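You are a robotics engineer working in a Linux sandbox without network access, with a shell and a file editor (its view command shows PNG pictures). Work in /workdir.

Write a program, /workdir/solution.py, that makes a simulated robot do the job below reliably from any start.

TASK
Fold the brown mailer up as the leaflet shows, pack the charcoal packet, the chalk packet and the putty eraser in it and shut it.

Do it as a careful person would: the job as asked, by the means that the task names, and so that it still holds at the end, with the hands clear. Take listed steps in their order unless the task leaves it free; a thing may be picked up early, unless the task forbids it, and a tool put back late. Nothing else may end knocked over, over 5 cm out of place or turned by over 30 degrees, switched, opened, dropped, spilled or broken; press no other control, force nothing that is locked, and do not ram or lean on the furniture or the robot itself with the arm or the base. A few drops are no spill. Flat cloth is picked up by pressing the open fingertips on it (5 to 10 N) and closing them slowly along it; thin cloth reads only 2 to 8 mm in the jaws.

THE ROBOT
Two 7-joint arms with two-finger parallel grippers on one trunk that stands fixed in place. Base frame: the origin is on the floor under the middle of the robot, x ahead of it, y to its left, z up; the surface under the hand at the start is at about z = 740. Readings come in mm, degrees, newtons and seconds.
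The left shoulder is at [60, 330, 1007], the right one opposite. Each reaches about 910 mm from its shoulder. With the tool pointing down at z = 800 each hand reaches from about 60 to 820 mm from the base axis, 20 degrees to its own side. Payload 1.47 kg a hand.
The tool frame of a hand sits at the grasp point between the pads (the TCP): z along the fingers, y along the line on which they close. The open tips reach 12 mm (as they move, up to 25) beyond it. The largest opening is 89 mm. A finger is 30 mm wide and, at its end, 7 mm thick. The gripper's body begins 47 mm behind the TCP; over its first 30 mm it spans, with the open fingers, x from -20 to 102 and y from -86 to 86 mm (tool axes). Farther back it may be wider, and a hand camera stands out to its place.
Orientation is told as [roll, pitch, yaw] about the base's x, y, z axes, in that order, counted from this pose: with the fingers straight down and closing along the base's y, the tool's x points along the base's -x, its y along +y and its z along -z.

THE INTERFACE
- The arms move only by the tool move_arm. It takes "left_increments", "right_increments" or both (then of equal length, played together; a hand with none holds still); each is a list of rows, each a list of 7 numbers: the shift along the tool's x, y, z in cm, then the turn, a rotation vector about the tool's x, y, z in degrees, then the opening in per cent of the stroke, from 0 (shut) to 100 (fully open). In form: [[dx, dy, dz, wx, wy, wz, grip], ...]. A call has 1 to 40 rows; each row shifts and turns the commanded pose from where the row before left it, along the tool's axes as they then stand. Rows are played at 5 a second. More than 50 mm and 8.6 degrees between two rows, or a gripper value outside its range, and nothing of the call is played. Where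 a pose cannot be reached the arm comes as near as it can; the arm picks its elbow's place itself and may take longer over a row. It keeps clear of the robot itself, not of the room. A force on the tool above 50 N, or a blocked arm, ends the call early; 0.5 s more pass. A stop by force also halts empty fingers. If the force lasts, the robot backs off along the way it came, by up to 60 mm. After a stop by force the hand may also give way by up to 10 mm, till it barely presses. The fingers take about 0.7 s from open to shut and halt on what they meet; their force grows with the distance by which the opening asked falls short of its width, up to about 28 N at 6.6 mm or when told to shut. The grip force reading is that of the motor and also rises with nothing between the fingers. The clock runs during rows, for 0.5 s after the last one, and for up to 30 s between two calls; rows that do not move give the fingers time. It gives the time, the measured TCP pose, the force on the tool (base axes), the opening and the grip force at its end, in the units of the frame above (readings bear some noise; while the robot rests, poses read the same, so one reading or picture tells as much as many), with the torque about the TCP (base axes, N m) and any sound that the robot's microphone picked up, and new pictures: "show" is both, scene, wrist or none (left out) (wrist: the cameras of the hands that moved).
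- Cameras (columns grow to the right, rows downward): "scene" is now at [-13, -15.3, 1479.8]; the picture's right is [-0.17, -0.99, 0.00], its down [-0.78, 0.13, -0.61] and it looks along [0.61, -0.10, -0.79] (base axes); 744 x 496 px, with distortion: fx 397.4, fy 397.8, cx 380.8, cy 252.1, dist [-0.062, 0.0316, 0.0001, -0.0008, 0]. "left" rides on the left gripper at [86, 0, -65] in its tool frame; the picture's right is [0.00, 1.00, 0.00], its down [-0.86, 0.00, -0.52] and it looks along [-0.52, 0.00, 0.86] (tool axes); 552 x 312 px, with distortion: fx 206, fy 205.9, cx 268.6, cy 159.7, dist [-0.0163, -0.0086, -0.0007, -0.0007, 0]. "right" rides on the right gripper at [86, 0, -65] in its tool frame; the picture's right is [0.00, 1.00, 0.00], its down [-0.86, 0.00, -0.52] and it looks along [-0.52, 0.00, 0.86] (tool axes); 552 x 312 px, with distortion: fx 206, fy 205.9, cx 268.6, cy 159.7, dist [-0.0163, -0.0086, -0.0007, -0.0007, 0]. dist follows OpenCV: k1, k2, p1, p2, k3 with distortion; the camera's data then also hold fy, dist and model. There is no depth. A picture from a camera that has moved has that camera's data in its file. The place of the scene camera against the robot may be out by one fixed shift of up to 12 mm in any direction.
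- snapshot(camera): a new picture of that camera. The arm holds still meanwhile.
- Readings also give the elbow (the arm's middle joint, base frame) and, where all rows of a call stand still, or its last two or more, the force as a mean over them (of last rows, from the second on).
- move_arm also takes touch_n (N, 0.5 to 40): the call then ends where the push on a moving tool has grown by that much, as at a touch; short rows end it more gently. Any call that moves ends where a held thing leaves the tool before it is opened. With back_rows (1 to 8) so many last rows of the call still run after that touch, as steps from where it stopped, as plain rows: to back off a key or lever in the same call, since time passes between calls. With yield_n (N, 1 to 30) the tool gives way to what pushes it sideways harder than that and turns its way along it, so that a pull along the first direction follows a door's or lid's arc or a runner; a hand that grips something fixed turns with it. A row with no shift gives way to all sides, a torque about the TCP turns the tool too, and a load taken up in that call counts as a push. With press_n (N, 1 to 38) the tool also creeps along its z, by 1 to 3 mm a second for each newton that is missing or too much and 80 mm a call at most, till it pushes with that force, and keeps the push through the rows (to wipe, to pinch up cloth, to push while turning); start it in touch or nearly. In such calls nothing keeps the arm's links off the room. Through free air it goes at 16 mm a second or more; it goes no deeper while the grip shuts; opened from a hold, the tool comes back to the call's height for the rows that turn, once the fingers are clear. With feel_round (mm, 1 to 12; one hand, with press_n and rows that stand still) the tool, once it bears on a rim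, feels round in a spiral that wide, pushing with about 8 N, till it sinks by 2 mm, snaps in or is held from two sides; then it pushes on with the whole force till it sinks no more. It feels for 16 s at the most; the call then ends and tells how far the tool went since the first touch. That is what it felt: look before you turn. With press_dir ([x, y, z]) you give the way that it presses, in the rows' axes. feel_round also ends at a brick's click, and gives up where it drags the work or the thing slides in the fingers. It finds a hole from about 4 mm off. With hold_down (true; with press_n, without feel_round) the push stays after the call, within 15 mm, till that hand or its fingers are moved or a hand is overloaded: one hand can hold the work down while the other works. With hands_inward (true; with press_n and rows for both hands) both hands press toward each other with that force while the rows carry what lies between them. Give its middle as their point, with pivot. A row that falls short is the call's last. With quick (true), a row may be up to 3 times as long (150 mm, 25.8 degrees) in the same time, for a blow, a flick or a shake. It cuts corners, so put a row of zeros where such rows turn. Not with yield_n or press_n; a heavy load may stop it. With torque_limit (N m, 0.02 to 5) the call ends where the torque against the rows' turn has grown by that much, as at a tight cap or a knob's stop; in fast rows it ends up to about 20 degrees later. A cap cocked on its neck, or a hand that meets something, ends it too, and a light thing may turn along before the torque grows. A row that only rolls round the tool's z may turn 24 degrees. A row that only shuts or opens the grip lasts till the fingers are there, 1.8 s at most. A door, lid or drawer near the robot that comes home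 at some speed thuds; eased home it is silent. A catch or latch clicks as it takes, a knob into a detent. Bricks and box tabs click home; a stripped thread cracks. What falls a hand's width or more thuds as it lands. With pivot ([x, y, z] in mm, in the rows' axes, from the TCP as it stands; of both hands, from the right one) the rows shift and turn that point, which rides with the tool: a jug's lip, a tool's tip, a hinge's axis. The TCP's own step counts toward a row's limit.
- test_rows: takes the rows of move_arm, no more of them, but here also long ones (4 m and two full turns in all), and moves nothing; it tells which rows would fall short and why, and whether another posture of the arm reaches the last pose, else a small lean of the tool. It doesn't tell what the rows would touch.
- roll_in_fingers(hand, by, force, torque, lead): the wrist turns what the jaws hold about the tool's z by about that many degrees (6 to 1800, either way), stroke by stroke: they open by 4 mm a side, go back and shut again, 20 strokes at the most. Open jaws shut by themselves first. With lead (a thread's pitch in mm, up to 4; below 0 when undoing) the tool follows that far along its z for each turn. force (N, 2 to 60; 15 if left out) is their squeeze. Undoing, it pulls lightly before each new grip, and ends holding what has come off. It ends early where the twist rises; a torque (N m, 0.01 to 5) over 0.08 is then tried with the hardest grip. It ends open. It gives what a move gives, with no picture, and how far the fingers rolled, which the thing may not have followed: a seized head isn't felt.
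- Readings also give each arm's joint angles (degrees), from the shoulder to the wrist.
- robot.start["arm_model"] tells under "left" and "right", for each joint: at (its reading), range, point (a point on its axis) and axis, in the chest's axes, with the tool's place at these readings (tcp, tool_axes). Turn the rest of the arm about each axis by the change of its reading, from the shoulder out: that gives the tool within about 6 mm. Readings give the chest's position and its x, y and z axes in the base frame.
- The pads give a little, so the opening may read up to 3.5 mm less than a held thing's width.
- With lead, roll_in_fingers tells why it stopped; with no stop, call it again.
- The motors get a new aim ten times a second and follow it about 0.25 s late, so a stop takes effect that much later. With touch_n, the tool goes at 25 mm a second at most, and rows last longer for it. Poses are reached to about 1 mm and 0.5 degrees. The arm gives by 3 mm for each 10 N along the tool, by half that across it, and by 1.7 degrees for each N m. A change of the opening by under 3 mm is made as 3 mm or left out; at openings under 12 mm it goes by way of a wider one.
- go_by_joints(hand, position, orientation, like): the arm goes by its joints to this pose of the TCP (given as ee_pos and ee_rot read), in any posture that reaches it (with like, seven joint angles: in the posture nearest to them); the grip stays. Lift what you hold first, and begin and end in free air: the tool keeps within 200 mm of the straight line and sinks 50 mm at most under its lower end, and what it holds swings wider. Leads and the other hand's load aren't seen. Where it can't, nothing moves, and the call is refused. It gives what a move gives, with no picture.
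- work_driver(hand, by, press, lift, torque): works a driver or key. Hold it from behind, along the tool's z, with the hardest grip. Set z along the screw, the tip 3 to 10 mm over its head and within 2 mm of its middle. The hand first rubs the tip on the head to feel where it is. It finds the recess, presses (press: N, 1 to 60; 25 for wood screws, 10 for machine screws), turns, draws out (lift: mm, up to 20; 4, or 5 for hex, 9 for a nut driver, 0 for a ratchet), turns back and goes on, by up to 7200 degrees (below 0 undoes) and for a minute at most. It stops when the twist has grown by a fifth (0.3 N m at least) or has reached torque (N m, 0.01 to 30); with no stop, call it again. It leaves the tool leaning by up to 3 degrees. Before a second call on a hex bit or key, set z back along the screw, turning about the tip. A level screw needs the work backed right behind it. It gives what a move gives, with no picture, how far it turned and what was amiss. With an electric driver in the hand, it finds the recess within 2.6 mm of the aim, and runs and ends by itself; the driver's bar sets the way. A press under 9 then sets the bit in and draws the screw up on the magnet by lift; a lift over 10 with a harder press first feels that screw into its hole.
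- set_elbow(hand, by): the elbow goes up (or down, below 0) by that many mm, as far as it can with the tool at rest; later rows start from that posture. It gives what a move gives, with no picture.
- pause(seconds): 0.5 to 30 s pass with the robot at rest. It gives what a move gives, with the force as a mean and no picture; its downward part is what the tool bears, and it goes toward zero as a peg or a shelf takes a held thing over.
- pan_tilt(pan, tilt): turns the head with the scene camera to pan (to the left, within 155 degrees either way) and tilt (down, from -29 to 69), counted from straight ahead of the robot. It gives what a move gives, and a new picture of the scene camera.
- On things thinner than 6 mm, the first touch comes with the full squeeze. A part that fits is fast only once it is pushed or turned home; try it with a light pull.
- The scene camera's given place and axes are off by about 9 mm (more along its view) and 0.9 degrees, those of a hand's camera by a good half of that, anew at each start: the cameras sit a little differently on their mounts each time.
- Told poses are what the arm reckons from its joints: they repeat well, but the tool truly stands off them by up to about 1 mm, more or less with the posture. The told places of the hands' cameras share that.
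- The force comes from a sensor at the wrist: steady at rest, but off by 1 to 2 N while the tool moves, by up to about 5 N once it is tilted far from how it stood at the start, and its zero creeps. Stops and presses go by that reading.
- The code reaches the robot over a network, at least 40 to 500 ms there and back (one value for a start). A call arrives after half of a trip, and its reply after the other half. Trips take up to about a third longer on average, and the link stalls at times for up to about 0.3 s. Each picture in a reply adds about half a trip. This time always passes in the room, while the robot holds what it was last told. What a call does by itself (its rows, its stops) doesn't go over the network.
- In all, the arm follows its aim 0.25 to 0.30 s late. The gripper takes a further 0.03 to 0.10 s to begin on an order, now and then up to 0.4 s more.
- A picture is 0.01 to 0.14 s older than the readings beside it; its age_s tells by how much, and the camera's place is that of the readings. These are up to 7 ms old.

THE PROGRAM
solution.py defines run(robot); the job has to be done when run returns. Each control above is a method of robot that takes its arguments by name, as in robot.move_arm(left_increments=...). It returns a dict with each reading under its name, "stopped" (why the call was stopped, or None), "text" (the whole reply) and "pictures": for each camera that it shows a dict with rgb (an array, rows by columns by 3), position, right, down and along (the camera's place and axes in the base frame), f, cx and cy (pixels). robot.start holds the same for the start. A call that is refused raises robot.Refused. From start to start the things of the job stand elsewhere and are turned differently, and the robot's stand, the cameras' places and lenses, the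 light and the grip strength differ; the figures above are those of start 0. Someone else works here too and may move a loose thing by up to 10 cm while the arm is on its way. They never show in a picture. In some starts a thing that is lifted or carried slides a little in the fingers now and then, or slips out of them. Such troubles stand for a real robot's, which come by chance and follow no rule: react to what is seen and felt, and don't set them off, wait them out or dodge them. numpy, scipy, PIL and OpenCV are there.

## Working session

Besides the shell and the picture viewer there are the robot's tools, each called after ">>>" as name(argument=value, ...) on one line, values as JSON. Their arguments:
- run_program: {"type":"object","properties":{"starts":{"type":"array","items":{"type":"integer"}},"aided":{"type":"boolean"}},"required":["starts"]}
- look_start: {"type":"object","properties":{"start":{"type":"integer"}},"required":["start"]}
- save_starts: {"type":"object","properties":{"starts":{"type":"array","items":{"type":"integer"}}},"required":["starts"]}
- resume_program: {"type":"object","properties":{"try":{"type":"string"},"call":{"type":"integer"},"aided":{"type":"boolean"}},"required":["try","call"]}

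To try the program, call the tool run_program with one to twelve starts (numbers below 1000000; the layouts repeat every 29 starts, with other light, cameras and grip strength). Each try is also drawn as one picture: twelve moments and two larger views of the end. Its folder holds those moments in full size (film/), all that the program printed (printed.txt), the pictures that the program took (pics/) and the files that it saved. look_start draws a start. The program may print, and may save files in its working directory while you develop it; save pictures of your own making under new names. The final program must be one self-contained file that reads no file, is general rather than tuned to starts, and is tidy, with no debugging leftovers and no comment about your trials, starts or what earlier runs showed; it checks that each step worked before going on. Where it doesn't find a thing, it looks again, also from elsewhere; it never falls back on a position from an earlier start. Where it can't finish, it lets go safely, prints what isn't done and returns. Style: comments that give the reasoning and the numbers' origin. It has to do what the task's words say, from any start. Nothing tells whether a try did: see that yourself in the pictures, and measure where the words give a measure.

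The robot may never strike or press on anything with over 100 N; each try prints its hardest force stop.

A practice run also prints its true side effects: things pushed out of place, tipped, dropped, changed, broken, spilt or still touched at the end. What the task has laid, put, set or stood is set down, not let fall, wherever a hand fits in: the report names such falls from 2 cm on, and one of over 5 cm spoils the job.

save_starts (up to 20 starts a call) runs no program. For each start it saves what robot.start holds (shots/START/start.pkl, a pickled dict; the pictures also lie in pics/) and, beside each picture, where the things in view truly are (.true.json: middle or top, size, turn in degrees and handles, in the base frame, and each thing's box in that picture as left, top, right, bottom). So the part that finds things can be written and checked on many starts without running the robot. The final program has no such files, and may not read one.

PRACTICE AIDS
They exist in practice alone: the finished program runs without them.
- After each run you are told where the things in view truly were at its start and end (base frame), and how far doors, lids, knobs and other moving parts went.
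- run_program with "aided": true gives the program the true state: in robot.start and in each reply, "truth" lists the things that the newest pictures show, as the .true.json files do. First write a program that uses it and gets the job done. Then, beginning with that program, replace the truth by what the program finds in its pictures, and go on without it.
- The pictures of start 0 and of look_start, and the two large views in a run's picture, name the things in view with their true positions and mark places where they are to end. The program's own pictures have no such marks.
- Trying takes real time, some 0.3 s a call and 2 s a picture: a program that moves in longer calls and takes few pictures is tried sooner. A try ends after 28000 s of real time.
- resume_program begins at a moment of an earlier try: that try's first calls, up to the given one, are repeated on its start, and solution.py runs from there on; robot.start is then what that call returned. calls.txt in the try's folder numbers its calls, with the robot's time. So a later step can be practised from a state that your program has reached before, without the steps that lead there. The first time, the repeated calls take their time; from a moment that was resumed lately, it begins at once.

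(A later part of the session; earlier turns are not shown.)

```bash
cd /workdir && cat src/3_* src/4_*
```

```text
# ------------------------------------------------------------------- the arms

Pose = namedtuple('Pose', 'position axes opening')  # of the TCP, in the base frame
WIDE = 88.9  # the largest opening
ELBOW = 45   # swung this far outward from its highest place, the elbow hides nothing and meets nothing


def tip_reach(opening):
    """How far the fingertips lie beyond the TCP. The fingers swing on links of
    55 mm, which gives the stated 12 mm when open and 25 mm at most."""
    return np.sqrt(55 ** 2 - (opening / 2 - 9) ** 2) - 29.9


class Chain:
    """One arm's joints (in radians), to choose a posture before a stroke.

    The last joint cannot turn past 175 degrees, and most strokes run close to
    that stop. So the elbow has to be placed for the whole stroke beforehand."""

    def __init__(self, start, name, side):
        model = start['arm_model'][name]
        chest, middle = np.array(start['chest axes']).T, np.array(start['chest position'])
        self.side = side
        self.zero, self.limits = np.radians(model['at']), np.radians(model['range'])
        self.points = np.array(model['point']) @ chest.T + middle
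        self.axes = np.array(model['axis']) @ chest.T
        self.axes /= np.linalg.norm(self.axes, axis=1, keepdims=True)
        self.skews = np.array([skew(axis) for axis in self.axes])
        self.tcp, self.tool = chest @ model['tcp'] + middle, chest @ np.array(model['tool_axes']).T

    def forward(self, joints):
        """The tool's place and axes, and each joint's place and axis."""
        change = (joints - self.zero)[:, None, None]
        turns = np.eye(3) + np.sin(change) * self.skews + (1 - np.cos(change)) * self.skews @ self.skews
        rot, shift, points, axes = np.eye(3), np.zeros(3), np.empty((7, 3)), np.empty((7, 3))
        for i in range(7):
            points[i], axes[i] = rot @ self.points[i] + shift, rot @ self.axes[i]
            rot = rot @ turns[i]
            shift = points[i] - rot @ self.points[i]
        return rot @ self.tcp + shift, rot @ self.tool, points, axes

    def solve(self, pose, joints):
        """The joints for a pose, by the shortest way from those given (or None)."""
        for _ in range(30):
            position, tool, points, axes = self.forward(joints)
            # 300 mm count as one radian.
            miss = np.r_[(pose.position - position) / 300, np.radians(rotation_vector(pose.axes @ tool.T))]
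            if np.abs(miss).max() < 2e-3:
                return joints
            slopes = np.vstack([np.cross(axes, position - points).T / 300, axes.T])
            step = slopes.T @ np.linalg.solve(slopes @ slopes.T + 1e-3 * np.eye(6), miss)
            joints = joints + step * min(1, 0.5 / np.abs(step).max())
        return None

    def strain(self, joints, outward):
        """Least with the elbow swung this many degrees outward from its highest
        place, the joints far from their stops, and shoulder and wrist bent."""
        _, _, points, _ = self.forward(joints)
        line = points[4] - points[0]
        line /= np.linalg.norm(line)
        elbow, up = points[3] - points[0], UP - line * line[2]
        swivel = np.degrees(np.arctan2(elbow @ np.cross(line, up) * self.side, elbow @ up))
        room = np.degrees(np.minimum(joints - self.limits[:, 0], self.limits[:, 1] - joints))
        shoulder, wrist = np.degrees(joints[[1, 5]])
        return (((swivel - outward) / 25) ** 2 + (np.maximum(35 - room, 0) ** 2).sum() / 200
                + (max(20 - shoulder, 0) / 20) ** 2 + (max(25 - wrist, 0) / 20) ** 2
                + 100 * (room.min() < 1))

    def postures(self, path, now, outward):
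        """Costs and postures for the path's first pose, the easiest for the whole path first."""
        seeds = np.random.default_rng(0).uniform((-110, 15, -120, 50, -120, 30, -175),
                                                 (110, 90, 120, 140, 120, 130, 175), (60, 7))
        found = []
        for seed in np.radians(seeds):
            first = self.solve(path[0], seed)
            if first is None:
                continue
            first = np.radians(wrap(np.degrees(first)))
            if any(np.abs(first - other).max() < 0.15 for _, other in found):
                continue
            joints, worst = first, self.strain(first, outward)
            for pose in path[1:]:
                joints = self.solve(pose, joints) if worst < 100 else None
                if joints is None:
                    worst += 50
                    break
                worst = max(worst, self.strain(joints, outward))
            found.append((worst + 0.05 * np.abs(first - now).sum(), first))
        found.sort(key=lambda entry: entry[0])
        return [(cost, np.degrees(joints)) for cost, joints in found if cost < found[0][0] + 12]


class Hand:
    """One hand. It takes places in the mailer's frame, mirrored if it is the left."""

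    def __init__(self, cell, side):
        self.cell, self.side = cell, side
        self.name = 'right' if side == RIGHT else 'left'
        self.mirror = np.array([side, 1., 1.])
        self.chain = Chain(cell.robot.start, self.name, side)
        self.aim = self.measured()  # the commanded pose, from which the next rows count
        self.posture = self.reading('joint angles')  # in which the present stroke began
        self.shunned = []  # postures in which a stroke fell short; others are tried first

    def reading(self, name):
        return np.array(self.cell.reply[f'{self.name}_{name}'], float)

    def measured(self):
        axes = Rotation.from_euler('xyz', self.reading('ee_rot'), degrees=True).as_matrix()
        return Pose(self.reading('ee_pos'), axes @ TOOL_DOWN, float(self.reading('grip_width')))

    def sync(self):
        """Count from where the tool is, after it has been pushed off its aim."""
        self.aim = self.measured()._replace(opening=self.aim.opening)

    def pose(self, tip, axes, opening=0., point=(0, 0, 0), frame=None):
        """The pose that brings a point of the fingers (in the tool's axes, from
        the middle between the tips) to the place tip."""
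        frame = frame or self.cell.mailer
        flip = np.array([1, self.side, 1])  # keeps the mirrored axes right-handed
        axes = rz(frame.yaw) @ (self.mirror[:, None] * axes * flip)
        lever = np.multiply(point, flip) + (0, 0, tip_reach(opening))
        return Pose(frame.to_base(self.mirror * tip) - axes @ lever, axes, opening)

    def tip(self):
        position, axes, opening = self.measured()
        return self.mirror * self.cell.mailer.from_base(position + axes[:, 2] * tip_reach(opening))

    def dark_parts(self):
        """The corners of a wedge round each finger with its links, and round
        the camera with its strut, in the base frame."""
        position, axes, opening = self.measured()
        tip = tip_reach(opening)
        fingers = [[(x, side * (opening / 2 + y), z) for x in (-15, 15)
                    for y, z in ((0, tip), (8, tip), (0, -45), (46, -30), (46, -45))] for side in (1, -1)]
        camera = [(x, y, z) for y in (-16, 16)
                  for x, z in ((30, -125), (30, -100), (78, -58), (106, -70), (96, -98))]
        return [position + np.array(part) @ axes.T for part in (*fingers, camera)]

    def force(self):
        return self.mirror * (self.reading('contact_force') @ rz(self.cell.mailer.yaw))

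    def pinches(self):
        """Fingers shut on nothing read a force too, but no width; the card is 3 thick."""
        return self.reading('grip_force') > 3 and self.reading('grip_width') > 1.5

    def presses(self):
        return self.force()[2] > 8

    def shifted(self, shift, pose=None):
        pose = pose or self.aim
        return pose._replace(position=pose.position + rz(self.cell.mailer.yaw) @ (self.mirror * shift))

    def counts(self, way, step, degrees=8):
        """How many rows each leg of the way needs."""
        return [int(np.ceil(max(1, np.linalg.norm(b.position - a.position) / step - 1e-6,
                                np.linalg.norm(rotation_vector(a.axes.T @ b.axes)) / degrees - 1e-6)))
                for a, b in zip([self.aim, *way], way)]

    def rows(self, way, counts):
        rows = []
        for a, b, count in zip([self.aim, *way], way, counts):
            spin = rotation_vector(a.axes.T @ b.axes) / count
            for i in range(count):
                axes = a.axes @ Rotation.from_rotvec(spin * i, degrees=True).as_matrix()
                opening = a.opening + (b.opening - a.opening) * (i + 1) / count
                rows.append([float(x) for x in (*(b.position - a.position) @ axes / count / 10, *spin,
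                                                np.clip(opening / WIDE * 100, 0, 100))])
        return rows

    def go(self, *way, step=30, **options):
        """Straight lines through the poses, at 5 * step mm a second."""
        return self.cell.move({self: way}, step, **options)

    def grip(self, opening):
        """Set the fingers; the two further rows give them time."""
        self.go(*[self.aim._replace(opening=opening)] * 3)
        return float(self.reading('grip_width'))

    def press(self, newtons):
        """Push straight down and keep pushing. Sideways strain would later drag
        the card along, so the aim gives way to it (the arm yields 0.7 mm per N)."""
        options = dict(press_n=newtons, hold_down=True, press_dir=(-UP @ self.aim.axes).tolist())
        self.go(*[self.aim] * 6, **options)
        for _ in range(2):
            sideways = self.force() * (1, 1, 0)
            if np.linalg.norm(sideways) > 2.5:
                self.go(*[self.shifted(0.7 * sideways)] * 4, **options)

    def release(self):
        """End a push. Under 30 N the aim lies up to 20 mm below the tool, hence the long way up."""
        self.go(self.shifted((0, 0, 35)), step=10)
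        self.sync()

    def resting(self, axes, opening):
        """Room to turn the hand any way: beside the mailer, and so high that a swing
        by the joints, which may sink by 50 mm, clears the raised lid (240) and the leaflet (265)."""
        x, y, z = self.cell.mailer.origin
        tip = np.array([np.clip(x - 40, 380, 440), y - 260 * self.side, z + 320])
        return Pose(tip - axes[:, 2] * tip_reach(opening), axes, opening)

    def withdraw(self, *shifts):
        """Leave the card by these shifts from where the hand is, then go to rest."""
        self.sync()
        if shifts:
            self.go(*map(self.shifted, shifts), step=20, exact=False)
        self.go(self.resting(self.aim.axes, self.aim.opening), step=45, exact=False)

    def let_go(self):
        """Get free of whatever the hand presses or pinches: open, and back out along the fingers."""
        for _ in range(3):
            if self.pinches():
                self.grip(min(self.reading('grip_width') + 15, WIDE))
        if self.presses():
            self.release()
        self.sync()
        if self.tip()[0] < 230 or self.tip()[2] < 150:
            behind = self.aim.position - 110 * self.aim.axes[:, 2]
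            self.go(self.aim._replace(position=behind), step=15, exact=False)
        self.withdraw()

    def postures(self, path, outward=ELBOW):
        return self.chain.postures(path, np.radians(self.reading('joint angles')), outward)

    def effort(self, path):
        return min([cost for cost, _ in self.postures(path)], default=np.inf)

    def swing(self, pose, path=(), outward=ELBOW):
        """Go to a pose in free air by the joints, in a posture that suits the path after it."""
        if abs(pose.opening - self.aim.opening) > 1:
            self.grip(pose.opening)
        turn_angles = Rotation.from_matrix(pose.axes @ TOOL_DOWN).as_euler('xyz', degrees=True)
        choice = [joints for _, joints in self.postures([pose, *path], outward)[:5]]
        choice.sort(key=lambda joints: any(np.abs(joints - poor).max() < 20 for poor in self.shunned))
        for self.posture in choice:
            try:
                self.cell.call('go_by_joints', hand=self.name, position=pose.position.tolist(),
                               orientation=turn_angles.tolist(), like=self.posture.tolist())
            except Trouble:
                continue
            self.sync()
            if not path or self.gets_through(path):
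                return
        raise Trouble(f'the {self.name} arm finds no posture for its next stroke')

    def gets_through(self, path):
        rows = {f'{self.name}_increments': self.rows(path, [1] * len(path))}
        return 'every row is in reach' in self.cell.ask('test_rows', **rows)['text']

    def prepare(self, *path, outward=ELBOW):
        """Turn the resting hand for a stroke through these poses."""
        self.swing(self.resting(path[0].axes, path[0].opening), path, outward)


class Cell:
    """The robot, its latest readings, and what it knows of its cameras and the mailer."""

    def __init__(self, robot):
        self.robot, self.reply = robot, robot.start
        self.hands = {side: Hand(self, side) for side in (RIGHT, LEFT)}
        self.errors = {camera: np.zeros(6) for camera in ('scene', 'right', 'left')}
        self.mailer = None
        self.room = None
        self.clicks = 0

    def ask(self, control, **arguments):
        try:
            return getattr(self.robot, control)(**arguments)
        except self.robot.Refused as refusal:
            raise Trouble(f'{control} was refused: {refusal}') from refusal

    def call(self, control, **arguments):
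        """Use a control that gives new readings."""
        self.reply = self.ask(control, **arguments)
        self.clicks += bool(re.search(r'heard:.*click', self.reply['text']))
        return self.reply

    def wait(self, seconds):
        self.call('pause', seconds=seconds)

    def let_go(self):
        """The hand that holds the box leaves last, or the other might carry it off."""
        for hand in sorted(self.hands.values(), key=lambda hand: hand.pinches() or hand.presses()):
            with suppress(Trouble):
                hand.let_go()

    def view(self, camera):
        return View(self.ask('snapshot', camera=camera)['pictures'][camera], self.errors[camera])

    def move(self, ways, step=30, exact=True, holding=False, **options):
        """Move one hand, or both in step. exact: the poses have to be reached.
        holding: something is carried, so that its loss ends the move."""
        while True:
            counts = np.max([hand.counts(way, step) for hand, way in ways.items()], axis=0)
            rows = {hand: hand.rows(way, counts) for hand, way in ways.items()}
            for first in range(0, counts.sum(), 40):  # a call takes 40 rows
                reply = self.call('move_arm', **options, **{
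                    f'{hand.name}_increments': rows[hand][first:first + 40] for hand in ways})
                stop, short = reply['stopped'] or '', 'out of reach' in reply['text']
                if stop or short:
                    break
            row = re.search(r'stopped in row (\d+)', reply['text'])
            done = min(first + (int(row[1]) if row else 40), counts.sum())
            for hand, way in ways.items():
                hand.aim = way[-1]._replace(opening=rows[hand][done - 1][6] / 100 * WIDE)
                if stop or short or 'press_n' in options:
                    hand.sync()
            if 'left the tool' not in stop:
                break
            if holding:
                raise Trouble('it has slipped out of the fingers')
            # Card that springs off a finger ends a call as a lost thing does: go on.
            leg = np.searchsorted(np.cumsum(counts), done)
            ways = {hand: way[leg:] for hand, way in ways.items()}
        if stop and 'as was asked' not in stop:  # a touch that was asked for is no trouble
            raise Trouble(stop)
        if short and exact:
            for hand in ways:
                hand.shunned.append(hand.posture)
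            raise Trouble('a pose was out of reach')


# ---------------------------------------------- finding and placing the mailer

TABLE = 740.  # the stated height of the table
SHOULDERS = {LEFT: (60, 330), RIGHT: (60, -330)}  # as stated
# How far a camera may sit off its stated place (mm) and axes (degrees), as stated.
UNSURE = {'scene': (12, 0.7), 'right': (4, 0.5), 'left': (4, 0.5)}


def mismatch(view, mailer):
    """The share of the mailer's silhouette in which the picture shows table.
    A hand in the way does not count, as it is not green."""
    inside = cv2.erode(view.silhouette(mailer), disc(2)) > 0
    return view.table[inside].mean() if inside.any() else 0.


def agrees(fit, views):
    return fit.count >= 40 and fit.spread < 0.8 and mismatch(views[0], fit.mailers[0]) < 0.04


def look(cell, creases=None, cameras=('scene', 'right', 'left')):
    """Bring the mailer's place up to date, and these creases (name: how unsure)."""
    for _ in range(3):
        views = [cell.view(camera) for camera in cameras]
        fit = fit_mailers([(cell.mailer, views)], creases)
        if not agrees(fit, views):
            # Somebody may have moved it, by up to 10 cm.
            guess = search_mailer(views[0], cell.mailer, 140, np.arange(-45, 46, 3))
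            fit = fit_mailers([(guess, views)], creases)
        if agrees(fit, views):
            cell.mailer = fit.mailers[0]
            return fit
    raise Trouble('the mailer is not where or as it should be')


def gauge(cell, name, angles, creases=None):
    """Of these angles for a crease, the one at which the silhouettes hold most card and least
    table. Wood looks like card, so card counts only with bare table behind it. The first
    angle is the one aimed at; another has to be better by more than blur could make it."""
    views = [cell.view(camera) for camera in ('scene', 'right', 'left')]
    evidence = [view.card * cell.room.is_bare(view.ground(TABLE)) - view.table for view in views]
    # The stroke may have shifted the mailer; the edges of its other panels tell by how much.
    cell.mailer.angles[name] = angles[0]
    cell.mailer = fit_mailers([(cell.mailer, views)], creases).mailers[0]

    def content(angle):
        trial = Mailer(cell.mailer.origin, cell.mailer.yaw, {**cell.mailer.angles, name: angle})
        pixels = sum((view.silhouette(trial) * score).sum() for view, score in zip(views, evidence))
        return pixels + 40 * (angle == angles[0])

    cell.mailer.angles[name] = max(angles, key=content)
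    return cell.mailer.angles[name]


def find_blank(cell):
    """Search the table for the flat blank; turn the head further if it is not there."""
    for pan in (5, 30, -20):
        cell.call('pan_tilt', pan=pan, tilt=58)
        view = cell.view('scene')
        anywhere = Mailer((*(rz(pan) @ (430, 100, 0))[:2], TABLE), 0)
        guess = search_mailer(view, anywhere, 400, np.arange(0, 360, 4))
        view.error[:] = 0
        fit = fit_mailers([(guess, [view])], errors=[(view.error, UNSURE['scene'])])
        if agrees(fit, [view]):
            cell.mailer = fit.mailers[0]
            cell.mailer.yaw = wrap(cell.mailer.yaw)
            return view
    raise Trouble('no flat mailer in sight')


def calibrate(cell):
    """Learn how the three cameras really sit, with the blank as the target: a
    hand camera's error turns with the hand, the blank does not. Gives the scene views."""
    x, y, z = cell.mailer.origin
    frame = Mailer((np.clip(x, 380, 470), np.clip(y, 60, 220), z), -90)
    views, scenes = [], []
    for tip, camera in (((135, 50, 150), 90), ((135, -30, 130), -90), ((190, -20, 190), 0)):
        for hand in cell.hands.values():
            hand.swing(hand.pose(tip, down(camera), WIDE, frame=frame))
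        views += [cell.view(hand.name) for hand in cell.hands.values()]
        scenes.append(cell.view('scene'))
    for error in cell.errors.values():
        error[:] = 0
    # Until then the scene camera may be 35 mm out, so the hands' cameras go first.
    guess = search_mailer(views[-1], cell.mailer, 140, np.arange(-45, 46, 3))
    errors = [(cell.errors[camera], unsure) for camera, unsure in UNSURE.items()]
    guess = fit_mailers([(guess, views)], errors=errors[1:], reaches=(14, 10, 6, 3)).mailers[0]
    fit = fit_mailers([(guess, views + scenes)], errors=errors, reaches=(14, 10, 6, 3, 2, 2))
    cell.mailer = fit.mailers[0]
    if fit.spread > 0.5 or max(mismatch(view, cell.mailer) for view in views + scenes) > 0.04:
        raise Trouble('the pictures of the blank do not agree')
    return scenes


class Room:
    """How far each place on the table is from its edge and from the things on it."""

    def __init__(self, views, mailer):
        self.chart = Chart((550, 150, mailer.origin[2]), np.array([450, 750]), 4)
        # Free is what any picture shows as table or blank; the arms moved in between.
        free = np.any([self.chart.warp(view, view.table | (view.silhouette(mailer) > 0)) > 0.5
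                       for view in views], axis=0).astype(np.uint8)
        free = cv2.morphologyEx(free, cv2.MORPH_CLOSE, disc(2))
        green = np.any([self.chart.warp(view, view.table) > 0.5 for view in views], axis=0)
        green = cv2.morphologyEx(green.astype(np.uint8), cv2.MORPH_OPEN, disc(4))
        _, labels, stats, _ = cv2.connectedComponentsWithStats(green)
        top = (labels > 0) & (stats[labels, cv2.CC_STAT_AREA] > stats[1:, cv2.CC_STAT_AREA].max() / 5)
        top = fill(free.shape, [cv2.convexHull(cv2.findNonZero(top.astype(np.uint8)))[:, 0]])
        things = cv2.morphologyEx(cv2.erode(top, disc(3)) & (1 - free), cv2.MORPH_OPEN, disc(3))
        self.from_edge, self.from_things = (self.depth(mask) for mask in (top, 1 - things))

    def depth(self, mask):
        inside, outside = (cv2.distanceTransform(m, cv2.DIST_L2, 5) for m in (mask, 1 - mask))
        return (inside - outside) * self.chart.pitch

    def is_bare(self, points):
        bare = np.minimum(self.from_edge, self.from_things) > 12
        return sample(bare, self.chart.cells(points).clip(-9, 9e3))

    @staticmethod
    def spots(places, points):
        """For each place (x, y, yaw) of the mailer, where these points (u, v) of it lie."""
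        angles = np.radians(places[:, 2:])
        spots = places[:, :1] + 1j * places[:, 1:2] + np.exp(1j * angles) * (np.array(points) @ (1, 1j))
        return np.stack([spots.real, spots.imag], -1)

    def least(self, distances, places, points):
        columns, rows = np.round(self.chart.cells(self.spots(places, points))).astype(int).T
        return distances[rows.clip(0, len(distances) - 1), columns.clip(0, distances.shape[1] - 1)].min(0)

    def best_place(self, wish, on_table, clear, wrists):
        """The place nearest the wish (x, y) that has the points on_table on the table, the
        points clear 15 mm from other things, and the wrists 195 mm from the left shoulder,
        which the arms keep away from. A missing mm weighs 10 of distance."""
        places = np.stack(np.meshgrid(np.arange(300, 560, 5.), np.arange(0, 340, 5.),
                                      np.arange(-110, -69, 5.)), -1).reshape(-1, 3)
        from_shoulder = np.linalg.norm(self.spots(places, wrists) - SHOULDERS[LEFT], axis=2).min(1)
        cost = (np.linalg.norm((places - (*wish, -90)) * (3, 1, 8), axis=1)
                + 10 * np.maximum(8 - self.least(self.from_edge, places, on_table), 0)
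                + 10 * np.maximum(15 - self.least(self.from_things, places, clear), 0)
                + 10 * np.maximum(195 - from_shoulder, 0))
        return places[cost.argmin()]

    def route(self, start, end, outline):
        """Places from start to end, by the one detour that best keeps the outline off other things."""
        detours = np.stack(np.meshgrid(np.arange(-80, 81, 20.), np.arange(-80, 81, 20.),
                                       np.array([-0.4, 0, 0.4]) * (end - start)[2]), -1).reshape(-1, 3)
        share = np.linspace(0, 1, 9)[1:, None]
        routes = start + share * (end - start) + (1 - np.abs(2 * share - 1)) * detours[:, None]
        gaps = self.least(self.from_things, routes.reshape(-1, 3), outline).reshape(len(routes), -1)
        cost = np.linalg.norm(detours, axis=1) + 5 * np.maximum(12 - gaps, 0).sum(1)
        return routes[cost.argmin()]


def outline_of(mailer):
    """The rim of the panels that lie flat, as points (u, v)."""
    points = mailer.from_base(edge_points(mailer, slice(None), EDGE_PLACE))
    return points[points[:, 2] < 25, :2][::3]


def slide(cell, target, spot, creases=None):
    """Drag the mailer to the target (x, y, yaw) under two fingertips, pressed on
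    its side flaps at u = +-spot: they grip the card better than the table does.
    It lags behind them, hence several pulls; the strokes allow for what is left."""
    hands = cell.hands.values()
    # Close to the robot, an upright hand would fold its arm too tightly.
    axes = lean(90, np.interp(min(cell.mailer.origin[0], target[0]), (300, 420), (18, 0)), 180)

    def here():
        return np.array([*cell.mailer.origin[:2], cell.mailer.yaw])

    def over(hand, w, place=None):
        x, y, yaw = here() if place is None else place
        return hand.pose((spot, 0, w), axes, frame=Mailer((x, y, cell.mailer.origin[2]), yaw))

    def arrived():
        return np.linalg.norm((here() - target) * (1, 1, 3)) < 10

    if arrived():
        return
    for hand in hands:
        hand.prepare(over(hand, 110), over(hand, CARD), over(hand, CARD, target), over(hand, 110, target))
    cell.move({hand: [over(hand, 110), over(hand, 50)] for hand in hands})
    look(cell, creases)
    for _ in range(4):
        route = cell.room.route(here(), target, outline_of(cell.mailer))
        cell.move({hand: [over(hand, 50), over(hand, CARD + 3)] for hand in hands}, 10)
        cell.move({hand: [hand.aim] * 6 for hand in hands}, press_n=8)
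        cell.move({hand: [over(hand, hand.tip()[2], place) for place in route] for hand in hands},
                  8, press_n=8)
        cell.mailer.origin[:2], cell.mailer.yaw = target[:2], target[2]
        cell.move({hand: [over(hand, 50)] for hand in hands}, 10)
        look(cell, creases)
        for hand in hands:
            hand.sync()
        if arrived():
            break
    for hand in hands:
        hand.withdraw((0, 0, 60))


def survey(cell):
    """Clear the view, find the blank, calibrate on it and lay it square to the robot."""
    for hand in cell.hands.values():
        hand.swing(Pose(np.array([380., 60 - 480 * hand.side, TABLE + 260]), down(0), WIDE))
    scenes = [find_blank(cell), *calibrate(cell)]
    cell.room = Room(scenes, cell.mailer)
    outline = outline_of(cell.mailer)
    # A fingertip has to stand before the front wall, and a hand has to pass behind the tuck.
    target = cell.room.best_place((450, 120), [*outline, (30, -142)],
                                  [*outline, *((u, 305) for u in range(-200, 81, 40))], [(30, -225)])
    slide(cell, target, 130)
```

```bash
cd /workdir && cat src/5_* src/8_*
```

```text
# ---------------------------------------------------------- folding the box up
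#
# A crease springs back to about 0.6 of the angle it was bent to, and a little
# less far if it is held there. So each is bent well past square, and held.

WALLS = {'front': 2, 'back': 2}  # how unsure the two long walls are once they stand
UPRIGHT_LID = {'lid': 4}


def holding(hand, spot, axes, opening=0.):
    """The poses over, near and on a spot (u, v) at which the hand holds the card down."""
    corner = abs(axes[2, 0]) * 12 + abs(axes[2, 1]) * (opening / 2 + 5)  # how far it hangs below the tip
    return [hand.pose((*spot, CARD + corner + height), axes, opening) for height in (110, 25, 1)]


def hold(hand, poses, newtons):
    hand.go(*poses)
    hand.press(newtons)
    if hand.force()[2] < newtons / 2:
        raise Trouble(f'the {hand.name} hand does not bear on the card')


def check_wall(cell, wall):
    """A long wall should rest near 78 degrees; the ears draw it upright later."""
    gauge(cell, wall, (78, 45, 15))
    look(cell, {'front': 8, 'back': 8})
    if cell.mailer.angles[wall] < 62:
        raise Trouble(f'the {wall} wall does not stay up')


def raise_front_edge(cell, worker, holder, back_hold):
    """Nothing gets under card that lies flat. So one pad is pushed against the front
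    wall's edge and lifts it by friction, until the crease keeps a gap of 14 mm or more."""
    def pad(v, w):
        return worker.pose((30, v, w), rx(4) @ down(0), WIDE, (0, WIDE / 2, 0))

    # Bent by 11 mm, finger and arm push with about 10 N.
    for push in (11, 13, 9, 15, 11):
        worker.go(pad(-135, 120), pad(-135, 50))
        holder.go(back_hold()[0])
        look(cell, {'front': 8})
        worker.go(pad(-133, 6), pad(-132, 3), step=10)
        worker.go(pad(-132, -4), step=1.5, touch_n=2)
        floor = min(worker.tip()[2] - 3.6, 2)  # the tips' middle is 3.1 mm above the pad's corner
        hold(holder, back_hold()[1:], 32)
        radius = 72.8 - push
        arc = [pad(-HALF_DEPTH - (radius - 0.08 * a) * np.cos(np.radians(a)),
                   floor + (radius - 0.08 * a) * np.sin(np.radians(a)) + 0.08 * a) for a in range(0, 51, 5)]
        worker.go(pad(-130, floor), *arc, step=4)
        worker.sync()
        worker.go(worker.shifted((0, -45, 0)))
        worker.sync()
        cell.mailer.angles['front'] = 15
        look(cell, {'front': 15})
        if cell.mailer.angles['front'] > 11:
            return
        holder.release()
    raise Trouble('the front wall does not come off the table')


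def fold_front_wall(cell):
    worker, holder = cell.hands[RIGHT], cell.hands[LEFT]

    def back_hold():
        return holding(holder, (-26, 80), lean(15, 40, 180))

    def base_hold():
        return holding(holder, (-10, 34), lean(20, 45, 180))

    def finger(tip, tilt=30):
        """Close to the robot, the tilted wrist would meet the trunk. It then swings out to the
        right as well, in the finger's own plane, with the finger's lower corner as high as before."""
        aside = np.interp(cell.mailer.origin[0], (345, 385), (24, 0)) * np.interp(tilt, (8, 30), (0, 1))
        return worker.pose(tip, rx(tilt) @ ry(aside) @ down(0), 0, (0, -6, 13 * np.tan(np.radians(aside))))

    def under():
        return [finger((30, -135, 30)), finger((30, -130, 8)), finger((30, -108, 8))]

    def rocked(angle):
        hinge = np.array([0, HALF_DEPTH, CARD / 2])
        return finger(hinge + rx(-angle) @ (on({'front': 35}, 'front', 30, -106.5) - hinge), 30 - angle / 3)

    def folded(angle):
        return finger(on({'front': angle}, 'front', 30, -106.5), np.interp(angle, (20, 130), (30, 8)))

    holder.prepare(*back_hold(), *base_hold())
    worker.prepare(finger((30, -90, 120), 4), finger((30, -90, 5), 4),
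                   *under(), rocked(45), folded(30), folded(132))
    if cell.mailer.angles.get('back', 0) < 11:
        raise_front_edge(cell, worker, holder, back_hold)
        worker.go(worker.pose((30, -90, 110), rx(15) @ down(0), WIDE), finger((30, -135, 110), 15), step=15)
        # With the back wall held, lifting the front wall rocks the base up. That bends the
        # back crease, so that the tuck later stands off the table and a finger gets under it.
        worker.go(*under(), step=15)
        worker.go(*map(rocked, range(0, 46, 5)), *map(rocked, range(40, 4, -5)), finger((30, -140, 30)), step=10)
        holder.release()
        cell.mailer.angles.update(front=22, back=17)
    hold(holder, base_hold(), 25)
    look(cell, {'front': 10, 'back': 10})
    if cell.mailer.angles['back'] < 11:
        raise Trouble('the back crease has not taken a bend')
    # Past 132 degrees the ears would jam on the side flaps; the arm gives by the other 4.
    worker.go(*under(), step=15)
    worker.go(*map(folded, range(32, 137, 8)), step=8)
    cell.wait(25)
    worker.go(*map(folded, range(128, 50, -12)), step=12)
    worker.go(worker.shifted((0, -15, 60)), worker.shifted((100, 0, 140)))
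    check_wall(cell, 'front')
    holder.release()
    holder.withdraw((80, 0, 100))
    worker.withdraw()


def fold_back_wall(cell):
    """A finger goes under the tuck from the left and swings it over, with the lid and the back wall."""
    worker, holder = cell.hands[LEFT], cell.hands[RIGHT]

    def flap_hold():
        """The lid outweighs the base and rocks it up, so it takes two fingers, one near
        each edge of the side flap (98 mm wide), to lay the base flat."""
        return holding(holder, (190, 3), lean(0, 20, 0), 60)

    def under():
        return [worker.pose(tip, lean(0, 55, 180)) for tip in ((150, 255, 130), (110, 255, 16), (62, 255, 16))]

    def folded(angle, u=58):
        """As the tuck comes over toward the robot, the wrist trails behind, clear of the shoulder."""
        azimuth = np.interp(angle, (70, 130), (0, 25))
        return worker.pose(on({'back': angle}, 'tuck', u, 248, -8), lean(azimuth, 55, azimuth + 180))

    holder.prepare(*flap_hold())
    worker.prepare(*under(), *map(folded, (50, 80, 110, 140)))
    hold(holder, flap_hold(), 28)
    look(cell, {'front': 2, 'back': 4})
    worker.go(*under(), step=20)
    worker.go(*map(folded, range(13, 139, 5)), step=20)
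    cell.wait(25)
    # A little further out, or the finger's link would rub on the tuck and drag it back.
    worker.go(*(folded(angle, 63) for angle in range(130, 69, -10)), step=25)
    worker.withdraw((120, 0, 0))
    check_wall(cell, 'back')
    holder.release()
    holder.withdraw((0, 0, 60))


def make_room(cell):
    """With the lid off the table, the mailer can go where both arms reach best."""
    outline = outline_of(cell.mailer)
    behind = [(u, v) for u in range(-200, 201, 40) for v in (90, 150, 210)]  # for the hands at the lid
    target = cell.room.best_place((445, 120), outline, [*outline, *behind], [(-90, -140)])
    slide(cell, target, 200, WALLS)


def fold_ears(cell, side):
    """The shut fingers come from outside the wall and sweep each ear round to 140 degrees.
    Their places are u and the distance in from the wall. The back ear goes first,
    since its stroke would push a folded front ear out again."""
    hand = cell.hands[side]
    for wall, height, axes, way_in, sweep, way_out in (
            ('back', 27, rx(20) @ ry(45) @ down(-60), [(200, 0, 120), (185, -32, 20), (128, -30, 0)],
             [(126, -10), (122, 12), (108, 30), (85, 36), (68, 32)],
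             [(85, 36, 0), (110, 32, 0), (165, 32, 20), (200, 32, 100)]),
            ('front', 45, ry(10) @ down(0), [(150, -30, 100), (130, -25, 0)],
             [(128, -8), (126, 15), (115, 30), (95, 36), (72, 29)],
             [(90, 34, 0), (115, 34, 0), (150, 34, 30), (170, 34, 100)])):
        if cell.mailer.angles.get((wall + ' ear', side), 0) >= 82:
            continue

        def at(u, inward, lift=0):
            v = (HALF_DEPTH + height) * (1 if wall == 'back' else -1)
            return hand.pose(on(cell.mailer.angles, wall, u, v, CARD / 2 + inward) + UP * lift, axes)

        hand.prepare(*(at(*place) for place in way_in + sweep))
        hand.go(at(*way_in[0]))
        look(cell, WALLS)
        hand.go(*(at(*place) for place in way_in))
        hand.go(*(at(*place) for place in sweep), step=10)
        cell.wait(8)
        hand.go(*(at(*place) for place in way_out), step=12)
        hand.withdraw()
        heading = cell.mailer.yaw
        if gauge(cell, (wall + ' ear', side), (82, 40, 0)) < 82:
            raise Trouble(f'the {hand.name} {wall} ear does not stay folded')
        if abs(cell.mailer.yaw - heading) > 6:  # a box that is well held turns by 1 degree
            raise Trouble(f'the box has given way instead of the {hand.name} {wall} ear')


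def pinch_ears(cell, hand):
    """Take both folded ears of one side between the pads and push them down. That
    draws the long walls upright, by one degree for each mm, and holds the box.

    The walls have to end just short of square, or the inner side wall lands on
    them. The back wall shows its angle well; the front wall is 4 degrees ahead of it."""
    def at(u, w, opening):
        """Leaning clear of the wing. At v = 1.5, w = 25 the pads cover 5 mm of each ear's tip."""
        return hand.pose((u, 1.5, w), rx(14) @ down(-90), opening)

    hand.prepare(at(110, 150, 36), at(95, 25, 36), at(90, 5, 0))
    hand.go(at(110, 150, 36))
    cell.mailer.angles.update(front=70, back=70)  # pushing the ears has splayed the walls
    look(cell, WALLS)
    hand.go(at(96, 100, 36), at(96, 25, 36), step=15)
    hand.go(at(90, 25, 12), at(90, 25, 0), at(90, 25, 0), step=3)
    if not 1 < hand.grip(0) < 8:
        raise Trouble('the fingers have missed the ears')
    for _ in range(5):
        back = cell.mailer.angles['back']
        drop = min(84.5 - back, 10)
        if drop < 1.5:
            if cell.mailer.angles['front'] < back - 5:
                raise Trouble('the front ear has slipped out of the fingers')
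            return
        goal = hand.tip()[2] - drop
        for _ in range(5):  # the arm gives under the load
            if hand.tip()[2] > goal + 0.5 and hand.force()[2] < 30:
                hand.go(hand.shifted((0, 0, goal - hand.tip()[2])), step=3)
        # The pads keep the angle by friction; left under load, the ears would creep on.
        hand.go(hand.shifted((0, 0, 0.3 * max(hand.force()[2] - 3, 0))), step=3)
        cell.mailer.angles.update(back=back + drop, front=back + drop + 4)
        look(cell, {'front': 2, 'back': 6})
    raise Trouble('the ears do not draw the long walls upright')


def fold_side_wall(cell, side):
    """Stand the outer wall up and roll the inner one over the ears, until its tab clicks
    into the base. The other hand has hold of the box."""
    hand, holder = cell.hands[side], cell.hands[-side]

    def flap(outer, top, inner, along):
        return on({('outer', 1): outer, ('top', 1): top, ('inner', 1): inner}, ('inner', 1), 173 + along, 2)

    def finger(tip):
        return hand.pose(tip, rx(15) @ ry(45) @ down(-90), 0, (0, 6, 0))

    def rolled(angle, along, tilt, outside):
        """One pad on the inner wall, which has turned by this angle; the other at u = outside."""
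        top = min(angle - 10, 90)  # the narrow top has to fold first, or the tab lands beside its slot
        tip = flap(90, top, angle - top, along)
        opening = max(0, (outside - tip[0]) / np.cos(np.radians(tilt)))
        return hand.pose(tip, rx(15) @ ry(tilt) @ down(-90), opening, (0, opening / 2, 0))

    def raising():
        return [finger(flap(outer, 4, 4, along)) for outer, along in ((40, 52), (60, 50), (80, 33), (90, 25))]

    def rolling():
        return [rolled(*place) for place in (
            (6, 25, 45, 126), (30, 25, 45, 113), (50, 25, 45, 103), (65, 26, 42, 97), (80, 28, 38, 96),
            (100, 33, 28, 96), (120, 40, 18, 96), (135, 46, 10, 96), (150, 50, 3, 96), (160, 54, 0, 96))]

    def astride(w, opening):
        """The outer pad on the wall's outer face at u = 94.7. The double wall is 9.2 thick."""
        return hand.pose((94.7 - max(opening, 9.2) / 2, 2, w), rx(15) @ down(-90), opening)

    def carry(mover, *way, **options):
        mover.go(*way, holding=True, **options)
        if not holder.pinches():
            raise Trouble('the box has slipped out of the fingers')

    # The left wrist ends close to its shoulder. With that elbow outward the last joint
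    # would meet its stop, and with it on top the shoulder's first and third axes line up.
    hand.prepare(finger((280, 0, 100)), finger((222, 0, 48)), *raising(), *rolling()[::3], astride(12, 10),
                 outward=-ELBOW if side == LEFT else ELBOW)
    hand.go(finger((280, 0, 100)), finger((275, 0, 48)), step=15)
    # The holder lifts the whole box, so that a finger can get under the flap.
    # Should the box slide in its fingers, it meets the table early, hence the touch.
    carry(holder, holder.shifted((0, 0, 70)), step=10)
    carry(hand, finger((222, 0, 48)), step=15)
    carry(holder, holder.shifted((0, 0, -70)), step=5, touch_n=12)
    cell.mailer.angles.update({('outer', side): 17, ('top', side): 9, ('inner', side): 8})
    look(cell, {**WALLS, ('outer', side): 5, ('inner', side): 5})
    hand.go(*raising(), step=10)
    hand.go(*rolling()[:6], step=4)
    clicks = cell.clicks
    # Squeezed, the tab scrapes along the base up to its slot; eased, it drops in. It catches
    # once the palm has pressed the top flat, which takes 10 to 20 N. The top has to push
    # the ears down before it, so the long walls are set free for that.
    for newtons in (20, 27, 34):
        hand.go(*rolling()[6:], step=4)
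        hand.go(*(astride(23, opening) for opening in (20, 12, 0, 0)), step=2)
        holder.grip(24)
        hand.go(*[astride(23, 9.5)] * 4)
        hand.go(astride(-12, 9.5), step=2, touch_n=newtons)
        hand.go(astride(23, 9.5), astride(23, 24), step=3)
        if cell.clicks > clicks:
            break
        holder.grip(0)
        hand.go(*rolling()[:4:-1], step=4)
    else:
        raise Trouble(f'the {hand.name} side wall does not lock')
    cell.mailer.angles.update({('outer', side): 90, ('top', side): 88, ('inner', side): 92,
                               ('front ear', side): 90, ('back ear', side): 90, 'front': 90, 'back': 89})


def fold_left_ears(cell):
    holder = cell.hands[RIGHT]

    def base_hold():
        return holding(holder, (30, 0), lean(0, 35, 180))

    holder.prepare(*base_hold())
    holder.go(holder.shifted((60, 0, 20), base_hold()[0]))
    look(cell, WALLS)
    hold(holder, base_hold(), 30)
    fold_ears(cell, LEFT)
    holder.release()
    holder.withdraw((40, 0, 60), (120, 0, 150))


def pinch_side_wall(cell, hand, v, w, tilt):
    """Hold the box by a finished side wall, with the fingertips at (v, w), leaning forward."""
    axes = rx(tilt) @ down(-90)

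    def at(back, opening):
        return hand.pose((90.3, v, w) - axes[:, 2] * back, axes, opening)

    hand.prepare(at(200 - w, 24), at(0, 0))
    hand.go(at(200 - w, 24))
    look(cell, UPRIGHT_LID)
    hand.go(at(200 - w, 24), at(0, 24), step=15)
    if not 6 < hand.grip(0) < 13:
        raise Trouble(f'the {hand.name} hand has missed the side wall')


def leave_wall(hand):
    hand.grip(24)
    hand.withdraw((0, -20, 110 - hand.tip()[2]), (120, -20, 170 - hand.tip()[2]))  # before the wing


def is_locked(cell, side):
    return cell.mailer.angles.get(('inner', side), 0) >= 90


def fold_right_end(cell):
    if not is_locked(cell, RIGHT):
        pinch_ears(cell, cell.hands[LEFT])
        fold_ears(cell, RIGHT)
        fold_side_wall(cell, RIGHT)
        for hand in cell.hands.values():
            leave_wall(hand)


def fold_left_end(cell):
    if not is_locked(cell, LEFT):
        pinch_side_wall(cell, cell.hands[RIGHT], 2, 23, 15)
        fold_side_wall(cell, LEFT)
        for hand in cell.hands.values():
            leave_wall(hand)
    hand = cell.hands[LEFT]
    hand.swing(hand.resting(TOOL_DOWN, WIDE))  # its elbow out of the scene camera's view again


# -------------------------------------------------------------------- the job

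# Each step begins and ends with both hands free, and may be done a second time.
STEPS = (('laying the blank square', survey),
         ('the front wall', fold_front_wall),
         ('the back wall', fold_back_wall),
         ('making room', make_room),
         ('the left ears', fold_left_ears),
         ('the right end', fold_right_end),
         ('the left end', fold_left_end),
         *((f'packing the {good.name}', partial(pack_good, good=good)) for good in GOODS),
         ('the tuck', fold_tuck),
         ('the left wing', partial(fold_wing, side=LEFT)),
         ('the right wing', partial(fold_wing, side=RIGHT)),
         ('shutting the lid', shut_lid))


def accomplish(cell, what, step):
    for _ in range(3):
        try:
            step(cell)
            return True
        except (Trouble, ValueError, cv2.error) as trouble:  # the last two: a picture with nothing to fit
            print(f'Trouble with {what}: {trouble}.')
            if cell.room:  # before that, no hand has come near anything
                cell.let_go()
    return False


def run(robot):
    cell = Cell(robot)
    for number, (what, step) in enumerate(STEPS):
        if not accomplish(cell, what, step):
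            print(f'Not done: {", ".join(what for what, _ in STEPS[number:])}.')
            return
    print('The mailer is folded, packed and shut.')
```

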